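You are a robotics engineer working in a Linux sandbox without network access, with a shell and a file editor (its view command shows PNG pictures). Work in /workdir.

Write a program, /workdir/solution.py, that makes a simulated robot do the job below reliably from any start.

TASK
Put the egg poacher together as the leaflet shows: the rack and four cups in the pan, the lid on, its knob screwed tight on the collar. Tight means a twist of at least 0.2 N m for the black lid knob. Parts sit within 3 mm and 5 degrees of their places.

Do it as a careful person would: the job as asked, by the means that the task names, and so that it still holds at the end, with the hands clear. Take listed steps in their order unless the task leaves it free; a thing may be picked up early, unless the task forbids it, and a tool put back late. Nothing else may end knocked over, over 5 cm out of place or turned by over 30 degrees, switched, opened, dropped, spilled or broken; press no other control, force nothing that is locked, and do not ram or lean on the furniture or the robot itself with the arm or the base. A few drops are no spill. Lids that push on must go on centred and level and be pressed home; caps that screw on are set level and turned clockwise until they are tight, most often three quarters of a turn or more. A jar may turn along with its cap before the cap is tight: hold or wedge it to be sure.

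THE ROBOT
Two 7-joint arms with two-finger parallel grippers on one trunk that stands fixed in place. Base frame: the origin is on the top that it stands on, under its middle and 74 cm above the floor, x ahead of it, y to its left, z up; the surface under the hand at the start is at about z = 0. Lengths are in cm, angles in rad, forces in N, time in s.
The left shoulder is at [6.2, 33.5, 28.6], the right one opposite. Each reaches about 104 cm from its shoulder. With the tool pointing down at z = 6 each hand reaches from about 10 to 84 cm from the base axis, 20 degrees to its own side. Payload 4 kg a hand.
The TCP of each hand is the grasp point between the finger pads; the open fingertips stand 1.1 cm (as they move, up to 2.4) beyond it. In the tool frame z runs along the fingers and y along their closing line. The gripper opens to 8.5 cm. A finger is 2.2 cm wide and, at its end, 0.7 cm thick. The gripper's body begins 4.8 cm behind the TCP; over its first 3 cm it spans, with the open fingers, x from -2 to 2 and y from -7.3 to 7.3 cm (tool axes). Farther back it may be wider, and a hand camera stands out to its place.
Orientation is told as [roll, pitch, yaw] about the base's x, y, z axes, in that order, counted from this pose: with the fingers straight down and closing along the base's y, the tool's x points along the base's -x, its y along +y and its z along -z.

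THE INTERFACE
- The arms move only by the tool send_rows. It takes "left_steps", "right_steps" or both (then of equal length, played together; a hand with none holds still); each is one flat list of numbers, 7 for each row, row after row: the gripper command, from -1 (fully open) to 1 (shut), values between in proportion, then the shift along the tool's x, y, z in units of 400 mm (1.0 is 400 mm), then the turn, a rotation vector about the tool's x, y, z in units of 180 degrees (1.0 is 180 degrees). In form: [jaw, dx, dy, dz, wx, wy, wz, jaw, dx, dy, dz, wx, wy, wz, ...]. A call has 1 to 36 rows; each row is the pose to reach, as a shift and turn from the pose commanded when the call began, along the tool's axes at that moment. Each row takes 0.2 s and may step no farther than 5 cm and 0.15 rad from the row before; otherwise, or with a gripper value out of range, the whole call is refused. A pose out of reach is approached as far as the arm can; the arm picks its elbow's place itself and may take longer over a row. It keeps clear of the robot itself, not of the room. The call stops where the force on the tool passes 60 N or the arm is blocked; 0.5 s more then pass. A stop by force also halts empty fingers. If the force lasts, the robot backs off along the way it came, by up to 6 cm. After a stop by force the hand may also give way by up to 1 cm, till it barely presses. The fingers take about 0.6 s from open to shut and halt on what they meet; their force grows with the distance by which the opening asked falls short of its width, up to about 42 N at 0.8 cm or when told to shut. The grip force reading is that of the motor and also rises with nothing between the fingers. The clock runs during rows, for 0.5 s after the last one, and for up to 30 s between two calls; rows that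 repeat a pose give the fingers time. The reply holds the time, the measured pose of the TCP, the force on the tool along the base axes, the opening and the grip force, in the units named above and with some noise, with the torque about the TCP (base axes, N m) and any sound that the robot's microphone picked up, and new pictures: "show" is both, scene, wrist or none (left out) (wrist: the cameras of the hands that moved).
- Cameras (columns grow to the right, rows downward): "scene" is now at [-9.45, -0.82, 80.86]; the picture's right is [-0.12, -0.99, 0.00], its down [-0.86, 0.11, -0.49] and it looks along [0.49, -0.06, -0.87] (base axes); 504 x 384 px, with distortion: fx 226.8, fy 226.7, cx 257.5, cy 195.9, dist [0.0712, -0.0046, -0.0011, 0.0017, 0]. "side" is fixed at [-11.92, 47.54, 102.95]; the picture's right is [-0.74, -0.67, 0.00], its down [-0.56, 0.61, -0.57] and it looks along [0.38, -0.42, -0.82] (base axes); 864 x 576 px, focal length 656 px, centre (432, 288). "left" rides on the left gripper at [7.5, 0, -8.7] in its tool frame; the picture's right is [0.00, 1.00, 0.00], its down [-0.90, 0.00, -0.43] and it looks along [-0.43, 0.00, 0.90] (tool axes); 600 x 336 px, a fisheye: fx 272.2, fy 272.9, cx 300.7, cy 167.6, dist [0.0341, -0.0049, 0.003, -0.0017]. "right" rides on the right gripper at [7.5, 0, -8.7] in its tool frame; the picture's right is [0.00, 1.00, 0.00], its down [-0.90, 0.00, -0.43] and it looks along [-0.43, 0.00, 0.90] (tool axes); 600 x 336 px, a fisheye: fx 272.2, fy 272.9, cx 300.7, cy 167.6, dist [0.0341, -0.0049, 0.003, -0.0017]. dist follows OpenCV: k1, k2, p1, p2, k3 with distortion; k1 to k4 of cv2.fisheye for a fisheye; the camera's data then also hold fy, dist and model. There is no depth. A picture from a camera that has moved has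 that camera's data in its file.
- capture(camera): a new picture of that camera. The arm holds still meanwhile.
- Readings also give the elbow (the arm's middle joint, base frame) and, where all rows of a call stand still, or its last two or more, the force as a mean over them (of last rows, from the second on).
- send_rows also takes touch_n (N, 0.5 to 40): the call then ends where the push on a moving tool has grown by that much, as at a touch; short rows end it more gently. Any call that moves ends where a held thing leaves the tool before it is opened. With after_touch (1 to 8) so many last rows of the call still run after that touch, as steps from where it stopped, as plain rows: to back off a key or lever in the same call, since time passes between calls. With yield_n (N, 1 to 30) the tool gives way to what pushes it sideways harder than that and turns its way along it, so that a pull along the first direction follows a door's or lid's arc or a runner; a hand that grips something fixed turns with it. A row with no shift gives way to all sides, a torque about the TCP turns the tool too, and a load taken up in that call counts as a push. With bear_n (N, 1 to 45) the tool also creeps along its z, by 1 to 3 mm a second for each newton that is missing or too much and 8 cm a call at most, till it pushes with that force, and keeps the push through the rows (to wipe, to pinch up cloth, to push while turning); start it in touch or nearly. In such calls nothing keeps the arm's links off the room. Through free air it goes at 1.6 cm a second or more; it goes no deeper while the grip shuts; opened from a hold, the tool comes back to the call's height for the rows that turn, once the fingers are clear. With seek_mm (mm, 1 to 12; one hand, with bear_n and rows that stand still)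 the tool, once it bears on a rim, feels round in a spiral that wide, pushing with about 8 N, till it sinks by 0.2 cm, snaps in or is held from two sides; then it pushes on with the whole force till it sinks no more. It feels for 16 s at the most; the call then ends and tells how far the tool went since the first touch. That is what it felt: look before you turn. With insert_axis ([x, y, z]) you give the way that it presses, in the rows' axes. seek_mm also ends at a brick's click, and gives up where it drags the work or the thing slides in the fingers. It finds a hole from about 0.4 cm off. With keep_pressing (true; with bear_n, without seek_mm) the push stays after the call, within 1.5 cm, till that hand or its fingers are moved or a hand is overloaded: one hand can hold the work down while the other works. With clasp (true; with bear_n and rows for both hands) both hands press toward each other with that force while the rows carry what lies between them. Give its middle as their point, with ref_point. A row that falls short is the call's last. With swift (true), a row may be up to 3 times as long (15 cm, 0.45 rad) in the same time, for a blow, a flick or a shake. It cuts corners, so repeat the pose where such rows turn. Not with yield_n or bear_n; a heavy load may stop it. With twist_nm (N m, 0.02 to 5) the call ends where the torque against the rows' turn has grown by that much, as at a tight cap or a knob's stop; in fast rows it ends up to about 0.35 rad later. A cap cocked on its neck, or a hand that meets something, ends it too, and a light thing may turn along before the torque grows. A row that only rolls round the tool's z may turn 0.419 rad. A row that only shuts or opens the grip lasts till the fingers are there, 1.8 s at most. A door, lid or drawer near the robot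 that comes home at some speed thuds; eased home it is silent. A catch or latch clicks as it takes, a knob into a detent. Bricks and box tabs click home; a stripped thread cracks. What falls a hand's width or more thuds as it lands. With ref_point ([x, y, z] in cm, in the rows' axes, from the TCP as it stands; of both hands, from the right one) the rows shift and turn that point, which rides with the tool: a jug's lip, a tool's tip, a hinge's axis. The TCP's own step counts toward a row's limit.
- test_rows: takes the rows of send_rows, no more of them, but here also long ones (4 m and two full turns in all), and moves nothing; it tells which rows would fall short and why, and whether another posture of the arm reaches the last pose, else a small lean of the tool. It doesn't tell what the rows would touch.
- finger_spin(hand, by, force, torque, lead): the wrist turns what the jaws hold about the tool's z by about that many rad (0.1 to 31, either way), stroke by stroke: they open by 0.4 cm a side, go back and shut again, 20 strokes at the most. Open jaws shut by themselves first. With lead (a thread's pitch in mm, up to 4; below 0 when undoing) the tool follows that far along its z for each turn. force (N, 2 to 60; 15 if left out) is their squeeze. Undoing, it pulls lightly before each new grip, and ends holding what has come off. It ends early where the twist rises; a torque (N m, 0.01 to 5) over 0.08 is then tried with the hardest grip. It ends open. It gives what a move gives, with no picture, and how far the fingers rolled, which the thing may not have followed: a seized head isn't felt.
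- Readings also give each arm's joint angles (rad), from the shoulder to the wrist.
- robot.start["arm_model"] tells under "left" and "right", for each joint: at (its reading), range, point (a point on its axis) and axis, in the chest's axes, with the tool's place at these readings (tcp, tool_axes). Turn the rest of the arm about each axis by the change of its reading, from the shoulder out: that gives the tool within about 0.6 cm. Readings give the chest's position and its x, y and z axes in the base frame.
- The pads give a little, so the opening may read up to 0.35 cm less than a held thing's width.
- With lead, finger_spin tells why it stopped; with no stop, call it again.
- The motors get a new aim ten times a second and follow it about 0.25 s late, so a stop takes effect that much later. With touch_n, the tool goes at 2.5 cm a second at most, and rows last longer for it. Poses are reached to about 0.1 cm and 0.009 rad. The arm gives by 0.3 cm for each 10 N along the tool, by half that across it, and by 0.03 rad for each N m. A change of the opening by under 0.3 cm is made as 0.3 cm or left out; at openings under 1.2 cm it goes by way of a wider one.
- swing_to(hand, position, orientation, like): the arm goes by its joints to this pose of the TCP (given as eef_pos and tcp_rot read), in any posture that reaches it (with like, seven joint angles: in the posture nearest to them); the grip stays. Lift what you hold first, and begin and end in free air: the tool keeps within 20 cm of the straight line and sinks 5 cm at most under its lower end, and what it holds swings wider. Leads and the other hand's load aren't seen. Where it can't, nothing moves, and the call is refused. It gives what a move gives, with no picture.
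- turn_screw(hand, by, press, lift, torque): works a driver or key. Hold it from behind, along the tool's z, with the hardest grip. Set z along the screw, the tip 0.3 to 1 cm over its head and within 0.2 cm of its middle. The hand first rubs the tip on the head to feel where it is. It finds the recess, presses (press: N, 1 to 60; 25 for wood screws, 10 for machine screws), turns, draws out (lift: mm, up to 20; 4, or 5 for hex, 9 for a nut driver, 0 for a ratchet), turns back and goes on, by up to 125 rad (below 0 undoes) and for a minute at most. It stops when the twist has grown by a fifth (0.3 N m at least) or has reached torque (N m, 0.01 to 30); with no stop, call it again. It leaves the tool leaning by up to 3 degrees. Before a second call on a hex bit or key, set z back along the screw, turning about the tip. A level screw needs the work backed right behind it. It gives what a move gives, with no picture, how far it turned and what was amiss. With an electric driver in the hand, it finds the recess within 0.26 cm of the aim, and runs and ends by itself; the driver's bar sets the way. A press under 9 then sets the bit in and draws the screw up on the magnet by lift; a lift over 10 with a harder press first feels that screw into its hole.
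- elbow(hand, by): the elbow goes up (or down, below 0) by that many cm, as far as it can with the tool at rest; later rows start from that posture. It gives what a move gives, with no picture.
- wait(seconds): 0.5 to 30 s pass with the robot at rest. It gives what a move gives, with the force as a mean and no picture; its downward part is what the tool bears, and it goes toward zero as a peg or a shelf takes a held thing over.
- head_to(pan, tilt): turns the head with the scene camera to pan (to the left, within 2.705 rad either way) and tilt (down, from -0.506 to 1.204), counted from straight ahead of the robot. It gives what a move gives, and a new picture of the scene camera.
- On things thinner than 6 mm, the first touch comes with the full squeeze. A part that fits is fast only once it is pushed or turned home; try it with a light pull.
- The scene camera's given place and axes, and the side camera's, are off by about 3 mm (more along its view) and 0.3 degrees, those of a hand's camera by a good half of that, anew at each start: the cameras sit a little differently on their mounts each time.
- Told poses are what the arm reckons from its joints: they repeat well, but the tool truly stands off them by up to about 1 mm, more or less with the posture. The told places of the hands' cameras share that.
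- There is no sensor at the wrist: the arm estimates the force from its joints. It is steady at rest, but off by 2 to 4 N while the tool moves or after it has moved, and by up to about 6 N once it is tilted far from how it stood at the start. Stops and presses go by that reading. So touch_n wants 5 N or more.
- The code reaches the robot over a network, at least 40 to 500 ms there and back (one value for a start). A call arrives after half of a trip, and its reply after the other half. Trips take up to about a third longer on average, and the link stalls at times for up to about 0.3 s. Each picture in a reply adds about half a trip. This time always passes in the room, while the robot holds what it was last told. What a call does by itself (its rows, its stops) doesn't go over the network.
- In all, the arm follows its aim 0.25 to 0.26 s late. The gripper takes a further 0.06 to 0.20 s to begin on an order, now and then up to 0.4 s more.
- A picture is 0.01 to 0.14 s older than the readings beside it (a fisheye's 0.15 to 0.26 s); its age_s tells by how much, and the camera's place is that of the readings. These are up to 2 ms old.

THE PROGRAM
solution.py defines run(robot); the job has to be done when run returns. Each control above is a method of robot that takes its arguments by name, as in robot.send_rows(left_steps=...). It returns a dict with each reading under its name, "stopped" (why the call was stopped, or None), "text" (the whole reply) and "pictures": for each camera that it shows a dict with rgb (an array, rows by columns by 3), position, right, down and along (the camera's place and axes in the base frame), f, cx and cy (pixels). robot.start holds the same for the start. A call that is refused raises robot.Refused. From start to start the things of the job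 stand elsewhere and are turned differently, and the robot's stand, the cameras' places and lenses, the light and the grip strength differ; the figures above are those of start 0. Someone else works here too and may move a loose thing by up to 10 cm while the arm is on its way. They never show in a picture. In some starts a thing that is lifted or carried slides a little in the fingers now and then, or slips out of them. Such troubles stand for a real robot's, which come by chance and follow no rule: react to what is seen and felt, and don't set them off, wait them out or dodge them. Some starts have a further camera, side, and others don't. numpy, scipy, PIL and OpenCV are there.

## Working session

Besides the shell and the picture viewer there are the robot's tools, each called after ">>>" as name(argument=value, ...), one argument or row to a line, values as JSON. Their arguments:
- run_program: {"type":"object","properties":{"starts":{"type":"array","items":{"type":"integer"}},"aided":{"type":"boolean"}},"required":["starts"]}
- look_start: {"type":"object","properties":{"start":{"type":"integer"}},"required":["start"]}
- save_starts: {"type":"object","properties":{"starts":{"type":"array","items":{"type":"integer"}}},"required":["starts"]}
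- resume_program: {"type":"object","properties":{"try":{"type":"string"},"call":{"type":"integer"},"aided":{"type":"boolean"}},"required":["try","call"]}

Start 0 reads:
time_s: 0.0
left_eef_pos: [45.95, 2.0, 35.99]
left_tcp_rot: [0.0, 0.0, 0.002]
left_wrist_force: [0.0, 0.0, 0.0]
left_moment: [0.0, 0.0, 0.0]
left_gripper_width: 8.52
left_grasp_force: 0.0
left_joint angles: [0.354, 0.536, -0.593, 1.054, 0.29, 1.628, 2.276]
left_elbow: [26.0, 26.3, 65.0]
right_eef_pos: [42.02, -34.53, 32.26]
right_tcp_rot: [0.0, -0.002, 0.0]
right_wrist_force: [0.0, 0.0, 0.0]
right_moment: [0.0, 0.0, 0.0]
right_gripper_width: 8.52
right_grasp_force: 0.0
right_joint angles: [2.042, -0.682, 1.353, 1.698, 0.663, 1.607, 2.419]
right_elbow: [18.81, -55.69, 61.71]
chest position: [0.02, 0.0, 28.58]
chest axes: [[1.0, 0.0004, 0.0], [-0.0004, 1.0, 0.0], [0.0, 0.0, 1.0]]
head pan, tilt: [-0.124, 1.058]
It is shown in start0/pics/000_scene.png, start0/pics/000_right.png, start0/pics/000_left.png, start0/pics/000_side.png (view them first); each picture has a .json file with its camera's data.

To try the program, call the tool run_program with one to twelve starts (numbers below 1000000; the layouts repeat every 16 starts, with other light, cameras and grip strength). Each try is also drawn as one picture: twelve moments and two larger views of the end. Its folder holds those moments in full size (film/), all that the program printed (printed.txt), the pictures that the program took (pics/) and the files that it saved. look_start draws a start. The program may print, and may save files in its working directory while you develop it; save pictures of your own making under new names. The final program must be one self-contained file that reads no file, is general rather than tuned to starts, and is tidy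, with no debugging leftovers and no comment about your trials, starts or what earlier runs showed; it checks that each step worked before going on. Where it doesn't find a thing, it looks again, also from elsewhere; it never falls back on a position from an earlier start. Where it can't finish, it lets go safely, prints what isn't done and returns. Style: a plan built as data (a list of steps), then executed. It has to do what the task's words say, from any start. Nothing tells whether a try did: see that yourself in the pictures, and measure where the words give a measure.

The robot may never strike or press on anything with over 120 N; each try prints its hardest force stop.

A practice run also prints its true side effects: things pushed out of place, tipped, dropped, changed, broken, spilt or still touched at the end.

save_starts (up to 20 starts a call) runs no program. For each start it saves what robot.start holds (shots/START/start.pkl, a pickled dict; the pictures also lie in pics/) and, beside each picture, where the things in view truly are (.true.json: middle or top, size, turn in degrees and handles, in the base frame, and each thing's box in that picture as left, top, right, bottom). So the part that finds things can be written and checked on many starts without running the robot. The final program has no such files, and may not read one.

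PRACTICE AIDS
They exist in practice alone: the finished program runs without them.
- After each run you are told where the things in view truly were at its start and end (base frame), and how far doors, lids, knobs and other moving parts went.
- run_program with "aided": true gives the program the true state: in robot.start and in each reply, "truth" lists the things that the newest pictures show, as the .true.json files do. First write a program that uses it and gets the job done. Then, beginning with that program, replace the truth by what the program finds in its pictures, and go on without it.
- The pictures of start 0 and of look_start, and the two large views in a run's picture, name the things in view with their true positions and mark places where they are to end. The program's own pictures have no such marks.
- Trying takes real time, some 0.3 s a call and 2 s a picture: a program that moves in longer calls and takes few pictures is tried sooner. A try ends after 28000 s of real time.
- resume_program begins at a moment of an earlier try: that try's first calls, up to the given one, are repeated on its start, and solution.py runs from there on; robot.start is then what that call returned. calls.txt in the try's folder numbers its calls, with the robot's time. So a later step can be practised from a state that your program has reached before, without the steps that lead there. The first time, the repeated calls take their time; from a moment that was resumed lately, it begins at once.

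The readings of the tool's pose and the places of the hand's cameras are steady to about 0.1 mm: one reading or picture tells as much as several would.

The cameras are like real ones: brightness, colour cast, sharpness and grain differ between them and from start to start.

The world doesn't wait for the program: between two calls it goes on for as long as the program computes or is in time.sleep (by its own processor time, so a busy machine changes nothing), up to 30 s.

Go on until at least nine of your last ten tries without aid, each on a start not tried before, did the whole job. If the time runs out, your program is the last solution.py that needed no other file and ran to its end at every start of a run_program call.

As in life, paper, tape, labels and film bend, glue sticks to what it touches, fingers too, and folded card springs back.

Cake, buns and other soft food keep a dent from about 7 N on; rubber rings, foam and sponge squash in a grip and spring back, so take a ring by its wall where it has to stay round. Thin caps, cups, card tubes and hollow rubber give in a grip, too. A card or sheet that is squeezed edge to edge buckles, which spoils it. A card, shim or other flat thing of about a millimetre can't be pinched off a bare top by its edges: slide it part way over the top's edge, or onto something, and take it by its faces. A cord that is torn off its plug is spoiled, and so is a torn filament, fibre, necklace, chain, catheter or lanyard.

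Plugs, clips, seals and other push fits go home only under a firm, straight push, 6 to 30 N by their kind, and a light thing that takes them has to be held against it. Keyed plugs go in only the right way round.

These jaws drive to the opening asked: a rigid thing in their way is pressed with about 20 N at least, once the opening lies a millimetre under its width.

```bash
cd /workdir; ls -laR . | head -60; for f in start0/pics/*.json; do echo $f; cat $f; echo; done; nproc; free -g; python3 -c "import cv2, scipy, numpy; print(cv2.__version__, scipy.__version__, numpy.__version__)"; pip list 2>/dev/null
```

```text
.:
total 16
drwxr-xr-x  4 agent agent 4096 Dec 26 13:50 .
drwxr-xr-x 22 root  root  4096 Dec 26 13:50 ..
drwxr-xr-x  2 agent agent 4096 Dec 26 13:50 pics
drwxr-xr-x  3 agent agent 4096 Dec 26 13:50 start0

./pics:
total 8
drwxr-xr-x 2 agent agent 4096 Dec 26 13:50 .
drwxr-xr-x 4 agent agent 4096 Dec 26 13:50 ..

./start0:
total 12
drwxr-xr-x 3 agent agent 4096 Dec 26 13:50 .
drwxr-xr-x 4 agent agent 4096 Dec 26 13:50 ..
drwxr-xr-x 2 agent agent 4096 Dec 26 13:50 pics

./start0/pics:
total 1488
drwxr-xr-x 2 agent agent   4096 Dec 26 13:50 .
drwxr-xr-x 3 agent agent   4096 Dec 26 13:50 ..
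-rw-r--r-- 1 agent agent    266 Jan  1  1970 000_left.json
-rw-r--r-- 1 agent agent 299178 Jan  1  1970 000_left.png
-rw-r--r-- 1 agent agent    266 Jan  1  1970 000_right.json
-rw-r--r-- 1 agent agent 273773 Jan  1  1970 000_right.png
-rw-r--r-- 1 agent agent    275 Jan  1  1970 000_scene.json
-rw-r--r-- 1 agent agent 267600 Jan  1  1970 000_scene.png
-rw-r--r-- 1 agent agent    197 Jan  1  1970 000_side.json
-rw-r--r-- 1 agent agent 650762 Jan  1  1970 000_side.png
start0/pics/000_left.json
{"position": [38.41, 2.01, 44.73], "right": [-0.0021, 1.0, 0.0014], "down": [0.9026, 0.0013, 0.4306], "along": [0.4306, 0.0021, -0.9026], "f": 272.2, "cx": 300.7, "cy": 167.6, "fy": 272.9, "dist": [0.0341, -0.0049, 0.003, -0.0017], "model": "fisheye", "age_s": 0.21}
start0/pics/000_right.json
{"position": [34.52, -34.62, 40.94], "right": [-0.0005, 1.0, 0.001], "down": [0.9019, 0.0001, 0.432], "along": [0.432, 0.0012, -0.9019], "f": 272.2, "cx": 300.7, "cy": 167.6, "fy": 272.9, "dist": [0.0341, -0.0049, 0.003, -0.0017], "model": "fisheye", "age_s": 0.246}
start0/pics/000_scene.json
{"position": [-9.45, -0.82, 80.86], "right": [-0.1233, -0.9924, 0.0], "down": [-0.8648, 0.1074, -0.4906], "along": [0.4868, -0.0605, -0.8714], "f": 226.8, "cx": 257.5, "cy": 195.9, "fy": 226.7, "dist": [0.0712, -0.0046, -0.0011, 0.0017, 0], "model": "radial", "age_s": 0.035}
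start0/pics/000_side.json
{"position": [-11.92, 47.54, 102.95], "right": [-0.7383, -0.6745, 0.0], "down": [-0.555, 0.6076, -0.5681], "along": [0.3832, -0.4195, -0.8229], "f": 656.2, "cx": 432.0, "cy": 288.0, "age_s": 0.024}
2
               total        used        free      shared  buff/cache   available
Mem:               3           0           3           0           0           3
Swap:              0           0           0
4.12.0 1.16.1 2.3.5
```

View /workdir/start0/pics/000_scene.png

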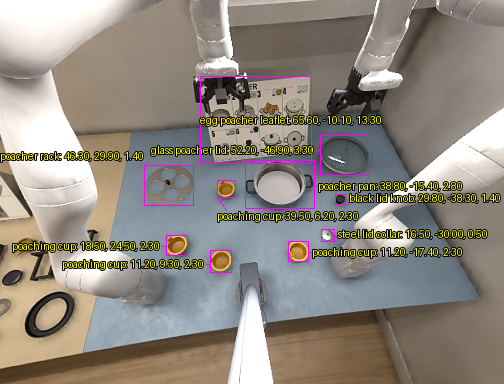

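View /workdir/start0/pics/000_right.png

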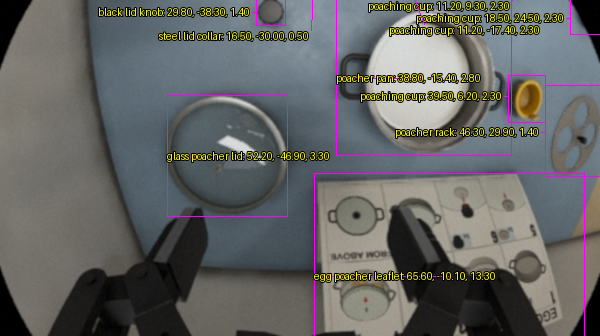

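View /workdir/start0/pics/000_left.png

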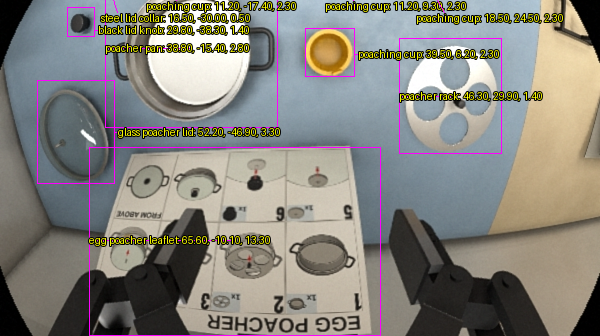

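View /workdir/start0/pics/000_side.png

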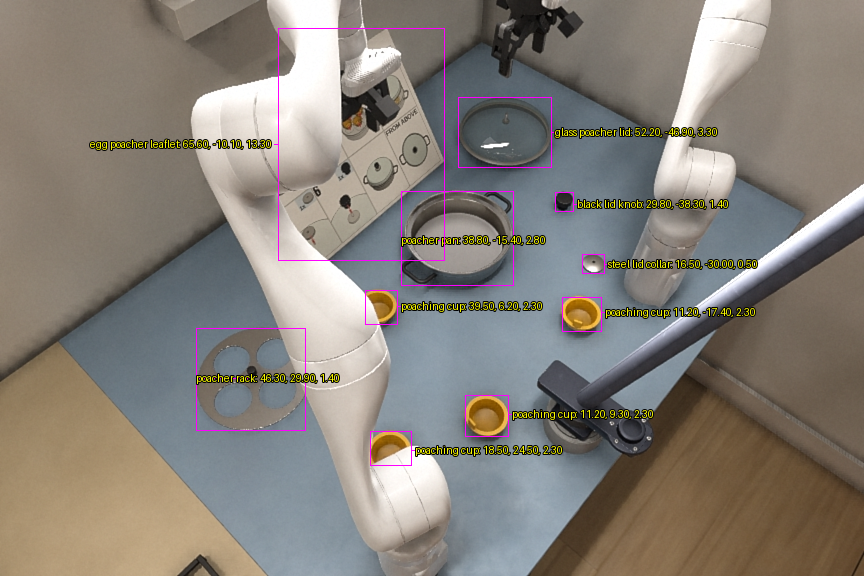

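>>> save_starts(
  starts=[0,1,2,3,4,5,6,7,8,9,10,11,12,13,14,15],
)

```text
shots/0: start.pkl, pics/000_scene.true.json, pics/000_right.true.json, pics/000_left.true.json, pics/000_side.true.json
shots/1: start.pkl, pics/000_scene.true.json, pics/000_right.true.json, pics/000_left.true.json, pics/000_side.true.json
shots/2: start.pkl, pics/000_scene.true.json, pics/000_right.true.json, pics/000_left.true.json, pics/000_side.true.json
shots/3: start.pkl, pics/000_scene.true.json, pics/000_right.true.json, pics/000_left.true.json, pics/000_side.true.json
shots/4: start.pkl, pics/000_scene.true.json, pics/000_right.true.json, pics/000_left.true.json, pics/000_side.true.json
shots/5: start.pkl, pics/000_scene.true.json, pics/000_right.true.json, pics/000_left.true.json, pics/000_side.true.json
shots/6: start.pkl, pics/000_scene.true.json, pics/000_right.true.json, pics/000_left.true.json, pics/000_side.true.json
shots/7: start.pkl, pics/000_scene.true.json, pics/000_right.true.json, pics/000_left.true.json, pics/000_side.true.json
shots/8: start.pkl, pics/000_scene.true.json, pics/000_right.true.json, pics/000_left.true.json, pics/000_side.true.json
shots/9: start.pkl, pics/000_scene.true.json, pics/000_right.true.json, pics/000_left.true.json, pics/000_side.true.json
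shots/10: start.pkl, pics/000_scene.true.json, pics/000_right.true.json, pics/000_left.true.json, pics/000_side.true.json
shots/11: start.pkl, pics/000_scene.true.json, pics/000_right.true.json, pics/000_left.true.json, pics/000_side.true.json
shots/12: start.pkl, pics/000_scene.true.json, pics/000_right.true.json, pics/000_left.true.json, pics/000_side.true.json
shots/13: start.pkl, pics/000_scene.true.json, pics/000_right.true.json, pics/000_left.true.json, pics/000_side.true.json
shots/14: start.pkl, pics/000_scene.true.json, pics/000_right.true.json, pics/000_left.true.json, pics/000_side.true.json
shots/15: start.pkl, pics/000_scene.true.json, pics/000_right.true.json, pics/000_left.true.json, pics/000_side.true.json
```

```bash
cd /workdir; ls -R shots/0; cat shots/0/pics/000_scene.true.json; echo; python3 -c "
import pickle, numpy as np
d=pickle.load(open('shots/0/start.pkl','rb'))
for k,v in d.items():
    if k=='pictures':
        for c,p in v.items(): print(c,{a:(b.shape if hasattr(b,'shape') and b.ndim==3 else b) for a,b in p.items()})
    else: print(k, repr(v))
"
```

```text
shots/0:
pics
start.pkl

shots/0/pics:
000_left.json
000_left.png
000_left.true.json
000_right.json
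000_right.png
000_right.true.json
000_scene.json
000_scene.png
000_scene.true.json
000_side.json
000_side.png
000_side.true.json
{"time_s": 0.0, "things": [{"name": "poacher pan", "centre": [38.8, -15.4, 2.8], "size": [27.9, 20.9, 5.6], "yaw": 89.0, "tilt": 0, "foot_top_z": [0.0, 5.6], "box": [245, 160, 314, 208]}, {"name": "poacher rack", "centre": [46.3, 29.9, 1.4], "size": [19.8, 19.8, 2.8], "yaw": 144.0, "tilt": 0, "foot_top_z": [0.0, 2.8], "box": [144, 165, 193, 205]}, {"name": "poaching cup", "centre": [39.5, 6.2, 2.3], "size": [7.0, 7.0, 4.6], "yaw": 22.0, "tilt": 0, "foot_top_z": [0.0, 4.6], "box": [217, 180, 235, 197]}, {"name": "poaching cup", "centre": [11.2, 9.3, 2.3], "size": [7.0, 7.0, 4.6], "yaw": 80.0, "tilt": 0, "foot_top_z": [0.0, 4.6], "box": [210, 250, 231, 272]}, {"name": "poaching cup", "centre": [18.5, 24.5, 2.3], "size": [7.0, 7.0, 4.6], "yaw": 46.0, "tilt": 0, "foot_top_z": [0.0, 4.6], "box": [166, 235, 187, 255]}, {"name": "poaching cup", "centre": [11.2, -17.4, 2.3], "size": [7.0, 7.0, 4.6], "yaw": 110.0, "tilt": 0, "foot_top_z": [0.0, 4.6], "box": [288, 241, 308, 261]}, {"name": "glass poacher lid", "centre": [52.2, -46.9, 3.3], "size": [20.8, 20.8, 6.5], "yaw": -74.0, "tilt": 0, "foot_top_z": [0.0, 6.5], "box": [320, 135, 369, 175]}, {"name": "steel lid collar", "centre": [16.5, -30.0, 0.5], "size": [4.2, 4.0, 0.9], "yaw": -70.0, "tilt": 0, "foot_top_z": [0.0, 0.9], "box": [321, 229, 334, 241]}, {"name": "black lid knob", "centre": [29.8, -38.3, 1.4], "size": [3.6, 3.6, 2.8], "yaw": 166.0, "tilt": 0, "foot_top_z": [0.0, 2.8], "box": [335, 194, 345, 204]}, {"name": "egg poacher leaflet", "centre": [65.6, -10.1, 13.3], "size": [42.0, 19.3, 26.5], "yaw": -88.0, "tilt": 0, "foot_top_z": [0.0, 26.5], "box": [200, 76, 311, 163]}]}
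stopped None
text 'time_s: 0.0\nleft_eef_pos: [45.95, 2.0, 35.99]\nleft_tcp_rot: [0.0, 0.0, 0.002]\nleft_wrist_force: [0.0, 0.0, 0.0]\nleft_moment: [0.0, 0.0, 0.0]\nleft_gripper_width: 8.52\nleft_grasp_force: 0.0\nleft_joint angles: [0.354, 0.536, -0.593, 1.054, 0.29, 1.628, 2.276]\nleft_elbow: [26.0, 26.3, 65.0]\nright_eef_pos: [42.02, -34.53, 32.26]\nright_tcp_rot: [0.0, -0.002, 0.0]\nright_wrist_force: [0.0, 0.0, 0.0]\nright_moment: [0.0, 0.0, 0.0]\nright_gripper_width: 8.52\nright_grasp_force: 0.0\nright_joint angles: [2.042, -0.682, 1.353, 1.698, 0.663, 1.607, 2.419]\nright_elbow: [18.81, -55.69, 61.71]\nchest position: [0.02, 0.0, 28.58]\nchest axes: [[1.0, 0.0004, 0.0], [-0.0004, 1.0, 0.0], [0.0, 0.0, 1.0]]\nhead pan, tilt: [-0.124, 1.058]'
time_s 0.0
left_eef_pos [45.95, 2.0, 35.99]
left_tcp_rot [0.0, 0.0, 0.002]
left_wrist_force [0.0, 0.0, 0.0]
left_moment [0.0, 0.0, 0.0]
left_gripper_width 8.52
left_grasp_force 0.0
left_joint angles [0.354, 0.536, -0.593, 1.054, 0.29, 1.628, 2.276]
left_elbow [26.0, 26.3, 65.0]
right_eef_pos [42.02, -34.53, 32.26]
right_tcp_rot [0.0, -0.002, 0.0]
right_wrist_force [0.0, 0.0, 0.0]
right_moment [0.0, 0.0, 0.0]
right_gripper_width 8.52
right_grasp_force 0.0
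right_joint angles [2.042, -0.682, 1.353, 1.698, 0.663, 1.607, 2.419]
right_elbow [18.81, -55.69, 61.71]
chest position [0.02, 0.0, 28.58]
chest axes [[1.0, 0.0004, 0.0], [-0.0004, 1.0, 0.0], [0.0, 0.0, 1.0]]
head pan, tilt [-0.124, 1.058]
scene {'position': array([-9.45, -0.82, 80.86]), 'right': array([-0.1233, -0.9924,  0.    ]), 'down': array([-0.8648,  0.1074, -0.4906]), 'along': array([ 0.4868, -0.0605, -0.8714]), 'f': 226.8, 'cx': 257.5, 'cy': 195.9, 'fy': 226.7, 'dist': array([ 0.0712, -0.0046, -0.0011,  0.0017,  0.    ]), 'model': 'radial', 'age_s': 0.035, 'rgb': (384, 504, 3)}
right {'position': array([ 34.52, -34.62,  40.94]), 'right': array([-5.e-04,  1.e+00,  1.e-03]), 'down': array([9.019e-01, 1.000e-04, 4.320e-01]), 'along': array([ 0.432 ,  0.0012, -0.9019]), 'f': 272.2, 'cx': 300.7, 'cy': 167.6, 'fy': 272.9, 'dist': array([ 0.0341, -0.0049,  0.003 , -0.0017]), 'model': 'fisheye', 'age_s': 0.246, 'rgb': (336, 600, 3)}
left {'position': array([38.41,  2.01, 44.73]), 'right': array([-0.0021,  1.    ,  0.0014]), 'down': array([0.9026, 0.0013, 0.4306]), 'along': array([ 0.4306,  0.0021, -0.9026]), 'f': 272.2, 'cx': 300.7, 'cy': 167.6, 'fy': 272.9, 'dist': array([ 0.0341, -0.0049,  0.003 , -0.0017]), 'model': 'fisheye', 'age_s': 0.21, 'rgb': (336, 600, 3)}
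side {'position': array([-11.92,  47.54, 102.95]), 'right': array([-0.7383, -0.6745,  0.    ]), 'down': array([-0.555 ,  0.6076, -0.5681]), 'along': array([ 0.3832, -0.4195, -0.8229]), 'f': 656.2, 'cx': 432.0, 'cy': 288.0, 'age_s': 0.024, 'rgb': (576, 864, 3)}
arm_model {'left': {'at': [0.35465, 0.53512, -0.59376, 1.05383, 0.29007, 1.62874, 2.27678], 'range': [[-3.05433, 3.05433], [-2.19911, 2.19911], [-3.05433, 3.05433], [0.03491, 2.53073], [-3.05433, 3.05433], [-2.04204, 2.04204], [-3.05433, 3.05433]], 'point': [[6.0, 33.0, -12.83], [6.19, 33.5, 0.0], [16.47, 30.38, 18.1], [26.06, 26.26, 36.38], [39.11, 10.05, 37.76], [45.96, 2.0, 38.37], [45.95, 2.0, 21.63]], 'axis': [[0.0, 0.0, -1.0], [0.3473, 0.9377, 0.0], [0.4782, -0.1771, 0.8602], [0.7392, 0.61, -0.2854], [0.6486, -0.7589, 0.0577], [0.7602, 0.6497, 0.0003], [0.0, 0.0004, -1.0]], 'slides': [False, False, False, False, False, False, False], 'tcp': [45.95, 2.0, 7.42], 'tool_axes': [[-1.0, -0.0012, 0.0], [-0.0012, 1.0, 0.0004], [0.0, 0.0004, -1.0]]}, 'right': {'at': [2.04291, -0.68155, 1.35193, 1.69821, 0.66357, 1.60675, 2.41885], 'range': [[-3.05433, 3.05433], [-2.19911, 2.19911], [-3.05433, 3.05433], [0.03491, 2.53073], [-3.05433, 3.05433], [-2.04204, 2.04204], [-3.05433, 3.05433]], 'point': [[6.0, -33.0, -12.83], [6.48, -32.76, 0.0], [13.07, -44.27, 16.34], [18.76, -55.71, 33.07], [34.04, -41.57, 34.23], [41.98, -34.56, 34.63], [41.98, -34.55, 17.88]], 'axis': [[0.0, 0.0, 1.0], [-0.8906, -0.4547, 0.0], [-0.2865, 0.5611, -0.7766], [-0.538, 0.5764, 0.615], [-0.7499, -0.6605, -0.037], [-0.6609, 0.7504, -0.0006], [-0.0011, -0.0002, 1.0]], 'slides': [False, False, False, False, False, False, False], 'tcp': [42.0, -34.54, 3.68], 'tool_axes': [[-1.0, 0.0007, -0.0011], [0.0007, 1.0, 0.0002], [0.0011, 0.0002, -1.0]]}}
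```

```bash
cd /workdir; python3 -c "
import json,glob,pickle
for s in range(16):
    T={}
    d=pickle.load(open(f'shots/{s}/start.pkl','rb'))
    print('==',s,d['left_eef_pos'],d['left_tcp_rot'],d['right_eef_pos'],d['right_tcp_rot'],d['head pan, tilt'],d['pictures']['scene']['position'],d['chest position'],list(d['pictures']))
    for f in glob.glob(f'shots/{s}/pics/*.true.json'):
        for t in json.load(open(f))['things']:
            T[(t['name'],tuple(t['centre']))]=t
    for k in sorted(T):
        t=T[k]; print('  ',t['name'],t['centre'],t['size'],t['yaw'],t['tilt'], {a:b for a,b in t.items() if a not in ('name','centre','size','yaw','tilt','box','foot_top_z')})
"
python3 -c "
import cv2,numpy as np
ims=[cv2.imread(f'/workdir/shots/{s}/pics/000_scene.png') for s in range(16)]
print([i.shape for i in ims])
for k in range(2):
  cv2.imwrite(f'/workdir/m{k}.png',np.vstack([np.hstack(ims[k*8+r*3:k*8+r*3+3] if r<2 else ims[k*8+6:k*8+8]+[ims[0]*0]) for r in range(3)]))
"
```

```text
== 0 [45.95, 2.0, 35.99] [0.0, 0.0, 0.002] [42.02, -34.53, 32.26] [0.0, -0.002, 0.0] [-0.124, 1.058] [-9.45 -0.82 80.86] [0.02, 0.0, 28.58] ['scene', 'right', 'left', 'side']
   black lid knob [29.8, -38.3, 1.4] [3.6, 3.6, 2.8] 166.0 0 {}
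   egg poacher leaflet [65.6, -10.1, 13.3] [42.0, 19.3, 26.5] -88.0 0 {}
   glass poacher lid [52.2, -46.9, 3.3] [20.8, 20.8, 6.5] -74.0 0 {}
   poacher pan [38.8, -15.4, 2.8] [27.9, 20.9, 5.6] 89.0 0 {}
   poacher rack [46.3, 29.9, 1.4] [19.8, 19.8, 2.8] 144.0 0 {}
   poaching cup [11.2, -17.4, 2.3] [7.0, 7.0, 4.6] 110.0 0 {}
   poaching cup [11.2, 9.3, 2.3] [7.0, 7.0, 4.6] 80.0 0 {}
   poaching cup [18.5, 24.5, 2.3] [7.0, 7.0, 4.6] 46.0 0 {}
   poaching cup [39.5, 6.2, 2.3] [7.0, 7.0, 4.6] 22.0 0 {}
   steel lid collar [16.5, -30.0, 0.5] [4.2, 4.0, 0.9] -70.0 0 {}
== 1 [45.91, -3.02, 35.94] [-0.002, -0.002, 0.0] [37.38, -57.8, 35.92] [0.0, 0.0, 0.0] [-0.368, 1.201] [-10.78  -2.01  80.  ] [0.0, -0.02, 28.57] ['scene', 'right', 'left', 'side']
   black lid knob [13.9, -28.5, 1.4] [3.6, 3.6, 2.8] -114.0 0 {}
   egg poacher leaflet [66.8, -20.6, 13.3] [42.0, 19.3, 26.5] -90.0 0 {}
   glass poacher lid [43.7, -51.3, 3.3] [20.8, 20.8, 6.5] -86.0 0 {}
   poacher pan [35.4, -20.6, 2.8] [27.9, 20.9, 5.6] -90.0 0 {}
   poacher rack [42.6, 6.8, 1.4] [19.8, 19.8, 2.8] -81.0 0 {}
   poaching cup [8.4, -12.0, 2.3] [7.0, 7.0, 4.6] 35.0 0 {}
   poaching cup [14.6, 22.8, 2.3] [7.0, 7.0, 4.6] 0.0 0 {}
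   poaching cup [18.9, -10.5, 2.3] [7.0, 7.0, 4.6] -93.0 0 {}
   poaching cup [24.5, 9.9, 2.3] [7.0, 7.0, 4.6] -99.0 0 {}
   steel lid collar [28.5, -38.9, 0.5] [4.2, 4.0, 0.9] 169.0 0 {}
== 2 [54.0, 5.94, 29.42] [0.0, -0.002, -0.003] [37.63, -39.17, 32.06] [0.002, 0.0, 0.0] [-0.241, 1.147] [-10.19  -1.43  80.31] [0.01, 0.02, 28.6] ['scene', 'right', 'left', 'side']
   black lid knob [16.3, -27.8, 1.4] [3.6, 3.6, 2.8] -69.0 0 {}
   egg poacher leaflet [66.8, -10.6, 13.3] [42.0, 19.3, 26.5] -90.0 0 {}
   glass poacher lid [44.6, -42.6, 3.3] [20.8, 20.8, 6.5] -92.0 0 {}
   poacher pan [39.9, -9.7, 2.8] [27.9, 20.9, 5.6] -178.0 0 {}
   poacher rack [44.4, 13.9, 1.4] [19.8, 19.8, 2.8] -90.0 0 {}
   poaching cup [7.6, 15.8, 2.3] [7.0, 7.0, 4.6] 51.0 0 {}
   poaching cup [15.8, -2.0, 2.3] [7.0, 7.0, 4.6] 6.0 0 {}
   poaching cup [26.7, -31.1, 2.3] [7.0, 7.0, 4.6] -6.0 0 {}
   poaching cup [27.2, 31.2, 2.3] [7.0, 7.0, 4.6] -17.0 0 {}
   steel lid collar [16.8, -38.7, 0.5] [4.2, 4.0, 0.9] 94.0 0 {}
== 3 [37.3, -4.9, 27.54] [0.0, 0.0, 0.002] [40.15, -48.2, 28.19] [0.0, 0.0, 0.003] [-0.234, 1.075] [-9.7  -1.5  80.76] [0.0, -0.01, 28.57] ['scene', 'right', 'left', 'side']
   black lid knob [19.1, -52.1, 1.4] [3.6, 3.6, 2.8] -104.0 0 {}
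   egg poacher leaflet [66.8, -15.6, 13.3] [42.0, 19.3, 26.5] -90.0 0 {}
   glass poacher lid [43.0, -43.4, 3.3] [20.8, 20.8, 6.5] -95.0 0 {}
   poacher pan [38.0, -16.7, 2.8] [27.9, 20.9, 5.6] -178.0 0 {}
   poacher rack [43.6, 10.9, 1.4] [19.8, 19.8, 2.8] -79.0 0 {}
   poaching cup [14.5, -19.2, 2.3] [7.0, 7.0, 4.6] -77.0 0 {}
   poaching cup [14.7, 15.7, 2.3] [7.0, 7.0, 4.6] -105.0 0 {}
   poaching cup [16.5, 27.7, 2.3] [7.0, 7.0, 4.6] -65.0 0 {}
   poaching cup [24.3, 2.3, 2.3] [7.0, 7.0, 4.6] 2.0 0 {}
   steel lid collar [32.2, -60.0, 0.5] [4.2, 4.0, 0.9] -128.0 0 {}
== 4 [48.65, 38.64, 32.4] [0.0, 0.0, 0.0] [53.57, -9.0, 25.25] [0.0, -0.002, -0.001] [0.267, 1.182] [-10.48   1.52  80.1 ] [0.01, 0.01, 28.58] ['scene', 'right', 'left', 'side']
   black lid knob [29.4, -25.0, 1.4] [3.6, 3.6, 2.8] 51.0 0 {}
   egg poacher leaflet [66.8, 9.4, 13.3] [42.0, 19.3, 26.5] -90.0 0 {}
   glass poacher lid [47.9, -30.6, 3.3] [20.8, 20.8, 6.5] -151.0 0 {}
   poacher pan [35.4, 9.4, 2.8] [27.9, 20.9, 5.6] -90.0 0 {}
   poacher rack [43.4, 36.9, 1.4] [19.8, 19.8, 2.8] -70.0 0 {}
   poaching cup [15.7, 22.4, 2.3] [7.0, 7.0, 4.6] -7.0 0 {}
   poaching cup [15.9, 57.4, 2.3] [7.0, 7.0, 4.6] -65.0 0 {}
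   poaching cup [17.4, -1.5, 2.3] [7.0, 7.0, 4.6] -31.0 0 {}
   poaching cup [21.5, 38.2, 2.3] [7.0, 7.0, 4.6] 54.0 0 {}
   steel lid collar [16.5, -14.0, 0.5] [4.2, 4.0, 0.9] 17.0 0 {}
== 5 [43.26, 33.0, 33.51] [0.002, -0.004, 0.003] [37.24, -5.16, 32.67] [0.0, 0.0, 0.001] [0.208, 1.201] [-10.53   1.15  80.  ] [-0.02, -0.01, 28.58] ['scene', 'right', 'left', 'side']
   black lid knob [35.4, -34.4, 1.4] [3.6, 3.6, 2.8] -108.0 0 {}
   egg poacher leaflet [66.6, 6.1, 13.3] [42.0, 19.3, 26.5] -91.0 0 {}
   glass poacher lid [38.0, -18.7, 3.3] [20.8, 20.8, 6.5] -88.0 0 {}
   poacher pan [38.9, 9.6, 2.8] [27.9, 20.9, 5.6] -89.0 0 {}
   poacher rack [44.9, 46.1, 1.4] [19.8, 19.8, 2.8] 177.0 0 {}
   poaching cup [8.5, 15.0, 2.3] [7.0, 7.0, 4.6] 108.0 0 {}
   poaching cup [16.5, -2.2, 2.3] [7.0, 7.0, 4.6] 145.0 0 {}
   poaching cup [17.8, 35.8, 2.3] [7.0, 7.0, 4.6] 118.0 0 {}
   poaching cup [26.4, 60.7, 2.3] [7.0, 7.0, 4.6] 42.0 0 {}
   steel lid collar [21.7, -19.1, 0.5] [4.2, 4.0, 0.9] -119.0 0 {}
== 6 [44.42, 31.22, 29.39] [0.004, 0.002, -0.002] [37.35, -4.64, 34.9] [0.0, 0.0, -0.004] [-0.023, 1.131] [-9.91 -0.14 80.4 ] [-0.0, -0.01, 28.57] ['scene', 'right', 'left', 'side']
   black lid knob [10.9, 0.6, 1.4] [3.6, 3.6, 2.8] 2.0 0 {}
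   egg poacher leaflet [66.8, 4.4, 13.3] [42.0, 19.3, 26.5] -90.0 0 {}
   glass poacher lid [36.3, -37.3, 3.3] [20.8, 20.8, 6.5] 167.0 0 {}
   poacher pan [35.4, 4.4, 2.8] [27.9, 20.9, 5.6] -90.0 0 {}
   poacher rack [43.4, 31.9, 1.4] [19.8, 19.8, 2.8] -70.0 0 {}
   poaching cup [9.7, -19.0, 2.3] [7.0, 7.0, 4.6] -117.0 0 {}
   poaching cup [16.1, 8.9, 2.3] [7.0, 7.0, 4.6] 20.0 0 {}
   poaching cup [20.0, 38.0, 2.3] [7.0, 7.0, 4.6] -162.0 0 {}
   poaching cup [22.6, 24.5, 2.3] [7.0, 7.0, 4.6] -9.0 0 {}
   steel lid collar [25.0, -15.7, 0.5] [4.2, 4.0, 0.9] -9.0 0 {}
== 7 [43.32, 15.19, 35.85] [0.0, 0.002, 0.0] [47.5, -26.46, 29.28] [0.0, -0.002, 0.0] [-0.047, 1.058] [-9.41 -0.31 80.87] [0.02, -0.01, 28.58] ['scene', 'right', 'left', 'side']
   black lid knob [23.2, -19.0, 1.4] [3.6, 3.6, 2.8] -20.0 0 {}
   egg poacher leaflet [61.8, -0.6, 13.3] [42.0, 19.3, 26.5] -90.0 0 {}
   glass poacher lid [37.8, -30.7, 3.3] [20.8, 20.8, 6.5] -91.0 0 {}
   poacher pan [30.4, -0.6, 2.8] [27.9, 20.9, 5.6] -90.0 0 {}
   poacher rack [39.2, 30.5, 1.4] [19.8, 19.8, 2.8] -78.0 0 {}
   poaching cup [11.7, -6.5, 2.3] [7.0, 7.0, 4.6] -156.0 0 {}
   poaching cup [12.9, -20.1, 2.3] [7.0, 7.0, 4.6] 133.0 0 {}
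   poaching cup [19.6, 36.4, 2.3] [7.0, 7.0, 4.6] -3.0 0 {}
   poaching cup [21.0, 19.8, 2.3] [7.0, 7.0, 4.6] 29.0 0 {}
   steel lid collar [19.0, -37.6, 0.5] [4.2, 4.0, 0.9] -96.0 0 {}
== 8 [44.86, 10.25, 25.21] [0.0, -0.002, 0.002] [48.79, -23.85, 31.6] [0.0, 0.0, 0.001] [0.016, 1.08] [-9.56  0.09 80.72] [0.02, 0.01, 28.58] ['scene', 'right', 'left', 'side']
   black lid knob [45.4, -46.1, 1.4] [3.6, 3.6, 2.8] -38.0 0 {}
   egg poacher leaflet [66.4, -1.2, 13.3] [42.0, 19.3, 26.5] -90.0 0 {}
   glass poacher lid [43.8, -27.5, 3.3] [20.8, 20.8, 6.5] -87.0 0 {}
   poacher pan [35.6, -0.1, 2.8] [27.9, 20.9, 5.6] -91.0 0 {}
   poacher rack [48.9, 31.8, 1.4] [19.8, 19.8, 2.8] 3.0 0 {}
   poaching cup [13.3, 7.0, 2.3] [7.0, 7.0, 4.6] 51.0 0 {}
   poaching cup [14.1, -10.5, 2.3] [7.0, 7.0, 4.6] 17.0 0 {}
   poaching cup [22.7, 22.4, 2.3] [7.0, 7.0, 4.6] -137.0 0 {}
   poaching cup [27.3, 38.0, 2.3] [7.0, 7.0, 4.6] -31.0 0 {}
   steel lid collar [21.6, -29.2, 0.5] [4.2, 4.0, 0.9] 80.0 0 {}
== 9 [37.37, -3.97, 26.89] [0.0, 0.0, 0.0] [38.38, -49.58, 35.7] [0.0, 0.0, 0.0] [-0.038, 1.1] [-9.69 -0.24 80.6 ] [-0.01, -0.0, 28.58] ['scene', 'right', 'left', 'side']
   black lid knob [19.7, -45.1, 1.4] [3.6, 3.6, 2.8] 52.0 0 {}
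   egg poacher leaflet [65.2, -13.4, 13.3] [42.0, 19.3, 26.5] -86.0 0 {}
   glass poacher lid [39.2, -42.1, 3.3] [20.8, 20.8, 6.5] -83.0 0 {}
   poacher pan [38.4, -7.8, 2.8] [27.9, 20.9, 5.6] -84.0 0 {}
   poacher rack [46.4, 31.8, 1.4] [19.8, 19.8, 2.8] 136.0 0 {}
   poaching cup [10.3, 7.2, 2.3] [7.0, 7.0, 4.6] -98.0 0 {}
   poaching cup [14.1, 21.4, 2.3] [7.0, 7.0, 4.6] 172.0 0 {}
   poaching cup [16.8, -21.7, 2.3] [7.0, 7.0, 4.6] -25.0 0 {}
   poaching cup [17.7, -3.3, 2.3] [7.0, 7.0, 4.6] 26.0 0 {}
   steel lid collar [23.2, -36.5, 0.5] [4.2, 4.0, 0.9] -23.0 0 {}
== 10 [53.8, 7.64, 31.89] [0.0, 0.0, 0.0] [36.48, -28.04, 32.66] [0.0, 0.0, 0.0] [-0.073, 1.07] [-9.5  -0.48 80.78] [0.0, -0.01, 28.57] ['scene', 'right', 'left', 'side']
   black lid knob [16.0, -27.3, 1.4] [3.6, 3.6, 2.8] 76.0 0 {}
   egg poacher leaflet [67.2, -11.5, 13.3] [42.0, 19.3, 26.5] -90.0 0 {}
   glass poacher lid [44.4, -37.1, 3.3] [20.8, 20.8, 6.5] -179.0 0 {}
   poacher pan [35.4, -10.6, 2.8] [27.9, 20.9, 5.6] -90.0 0 {}
   poacher rack [43.4, 16.9, 1.4] [19.8, 19.8, 2.8] -70.0 0 {}
   poaching cup [18.6, 4.4, 2.3] [7.0, 7.0, 4.6] -38.0 0 {}
   poaching cup [21.7, 30.4, 2.3] [7.0, 7.0, 4.6] -58.0 0 {}
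   poaching cup [22.2, 17.7, 2.3] [7.0, 7.0, 4.6] 42.0 0 {}
   poaching cup [27.0, -33.4, 2.3] [7.0, 7.0, 4.6] 8.0 0 {}
   steel lid collar [14.2, -19.7, 0.5] [4.2, 4.0, 0.9] -46.0 0 {}
== 11 [45.99, -0.14, 35.94] [0.0, -0.002, 0.0] [43.49, -48.1, 30.76] [0.0, 0.0, 0.001] [-0.442, 1.192] [-10.89  -2.42  80.04] [-0.01, -0.0, 28.59] ['scene', 'right', 'left', 'side']
   black lid knob [24.3, -62.4, 1.4] [3.6, 3.6, 2.8] -179.0 0 {}
   egg poacher leaflet [61.8, -15.6, 13.3] [42.0, 19.3, 26.5] -90.0 0 {}
   glass poacher lid [38.1, -46.4, 3.3] [20.8, 20.8, 6.5] -103.0 0 {}
   poacher pan [30.4, -15.6, 2.8] [27.9, 20.9, 5.6] -90.0 0 {}
   poacher rack [38.6, 14.4, 1.4] [19.8, 19.8, 2.8] -77.0 0 {}
   poaching cup [2.8, 12.6, 2.3] [7.0, 7.0, 4.6] -171.0 0 {}
   poaching cup [5.8, -14.1, 2.3] [7.0, 7.0, 4.6] -101.0 0 {}
   poaching cup [17.7, -39.0, 2.3] [7.0, 7.0, 4.6] 159.0 0 {}
   poaching cup [18.4, 9.2, 2.3] [7.0, 7.0, 4.6] -16.0 0 {}
   steel lid collar [16.0, -48.9, 0.5] [4.2, 4.0, 0.9] 17.0 0 {}
== 12 [49.93, 40.95, 35.06] [0.002, 0.0, 0.0] [37.5, -2.74, 29.6] [0.0, 0.001, 0.0] [0.188, 1.103] [-9.82  1.17 80.57] [0.01, -0.01, 28.57] ['scene', 'right', 'left', 'side']
   black lid knob [12.1, -22.1, 1.4] [3.6, 3.6, 2.8] -100.0 0 {}
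   egg poacher leaflet [66.8, 9.4, 13.3] [42.0, 19.3, 26.5] -90.0 0 {}
   glass poacher lid [43.2, -20.7, 3.3] [20.8, 20.8, 6.5] -83.0 0 {}
   poacher pan [35.4, 9.4, 2.8] [27.9, 20.9, 5.6] -90.0 0 {}
   poacher rack [43.4, 36.9, 1.4] [19.8, 19.8, 2.8] -70.0 0 {}
   poaching cup [9.2, 22.0, 2.3] [7.0, 7.0, 4.6] 23.0 0 {}
   poaching cup [14.5, 0.9, 2.3] [7.0, 7.0, 4.6] 173.0 0 {}
   poaching cup [17.1, 37.5, 2.3] [7.0, 7.0, 4.6] 179.0 0 {}
   poaching cup [28.0, 42.8, 2.3] [7.0, 7.0, 4.6] -60.0 0 {}
   steel lid collar [15.5, -13.2, 0.5] [4.2, 4.0, 0.9] 62.0 0 {}
== 13 [41.98, 18.88, 32.4] [0.002, -0.002, 0.003] [42.48, -17.67, 26.75] [-0.002, -0.004, 0.002] [-0.086, 1.169] [-10.2   -0.5   80.18] [0.0, 0.0, 28.59] ['scene', 'right', 'left', 'side']
   black lid knob [17.7, -35.5, 1.4] [3.6, 3.6, 2.8] 36.0 0 {}
   egg poacher leaflet [66.8, -0.6, 13.3] [42.0, 19.3, 26.5] -90.0 0 {}
   glass poacher lid [42.8, -26.5, 3.3] [20.8, 20.8, 6.5] -80.0 0 {}
   poacher pan [38.2, -1.0, 2.8] [27.9, 20.9, 5.6] -175.0 0 {}
   poacher rack [43.4, 26.9, 1.4] [19.8, 19.8, 2.8] -70.0 0 {}
   poaching cup [16.9, 8.5, 2.3] [7.0, 7.0, 4.6] 13.0 0 {}
   poaching cup [23.0, -25.6, 2.3] [7.0, 7.0, 4.6] -98.0 0 {}
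   poaching cup [23.7, 31.3, 2.3] [7.0, 7.0, 4.6] 41.0 0 {}
   poaching cup [38.7, 49.6, 2.3] [7.0, 7.0, 4.6] 16.0 0 {}
   steel lid collar [25.0, -34.8, 0.5] [4.2, 4.0, 0.9] -105.0 0 {}
== 14 [45.36, -7.61, 32.03] [0.0, -0.002, 0.0] [41.48, -47.02, 31.98] [0.0, 0.0, 0.0] [-0.469, 1.175] [-10.85  -2.62  80.14] [0.0, -0.02, 28.58] ['scene', 'right', 'left', 'side']
   black lid knob [32.7, -64.5, 1.4] [3.6, 3.6, 2.8] -137.0 0 {}
   egg poacher leaflet [65.7, -18.9, 13.3] [42.0, 19.3, 26.5] -87.0 0 {}
   glass poacher lid [39.3, -47.8, 3.3] [20.8, 20.8, 6.5] -91.0 0 {}
   poacher pan [39.0, -21.5, 2.8] [27.9, 20.9, 5.6] 178.0 0 {}
   poacher rack [39.4, 3.9, 1.4] [19.8, 19.8, 2.8] -94.0 0 {}
   poaching cup [12.2, -15.9, 2.3] [7.0, 7.0, 4.6] -34.0 0 {}
   poaching cup [13.7, 4.7, 2.3] [7.0, 7.0, 4.6] 57.0 0 {}
   poaching cup [15.1, 20.4, 2.3] [7.0, 7.0, 4.6] -138.0 0 {}
   poaching cup [18.4, -40.0, 2.3] [7.0, 7.0, 4.6] -18.0 0 {}
   steel lid collar [16.7, -64.5, 0.5] [4.2, 4.0, 0.9] -24.0 0 {}
== 15 [54.14, 4.54, 29.51] [0.0, 0.0, 0.002] [40.88, -35.88, 30.95] [0.0, -0.002, 0.0] [-0.129, 1.134] [-9.97 -0.79 80.38] [-0.01, 0.02, 28.58] ['scene', 'right', 'left', 'side']
   black lid knob [29.0, -41.3, 1.4] [3.6, 3.6, 2.8] -164.0 0 {}
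   egg poacher leaflet [66.8, -10.6, 13.3] [42.0, 19.3, 26.5] -90.0 0 {}
   glass poacher lid [44.7, -40.8, 3.3] [20.8, 20.8, 6.5] -90.0 0 {}
   poacher pan [36.3, -10.0, 2.8] [27.9, 20.9, 5.6] -2.0 0 {}
   poacher rack [55.9, 23.2, 1.4] [19.8, 19.8, 2.8] 93.0 0 {}
   poaching cup [11.3, 21.8, 2.3] [7.0, 7.0, 4.6] -48.0 0 {}
   poaching cup [13.5, -21.7, 2.3] [7.0, 7.0, 4.6] 67.0 0 {}
   poaching cup [17.2, 8.0, 2.3] [7.0, 7.0, 4.6] 6.0 0 {}
   poaching cup [34.9, 7.5, 2.3] [7.0, 7.0, 4.6] -8.0 0 {}
   steel lid collar [29.0, -48.0, 0.5] [4.2, 4.0, 0.9] -41.0 0 {}
[(384, 504, 3), (384, 504, 3), (384, 504, 3), (384, 504, 3), (384, 504, 3), (384, 504, 3), (384, 504, 3), (384, 504, 3), (384, 504, 3), (384, 504, 3), (384, 504, 3), (384, 504, 3), (384, 504, 3), (384, 504, 3), (384, 504, 3), (384, 504, 3)]
```

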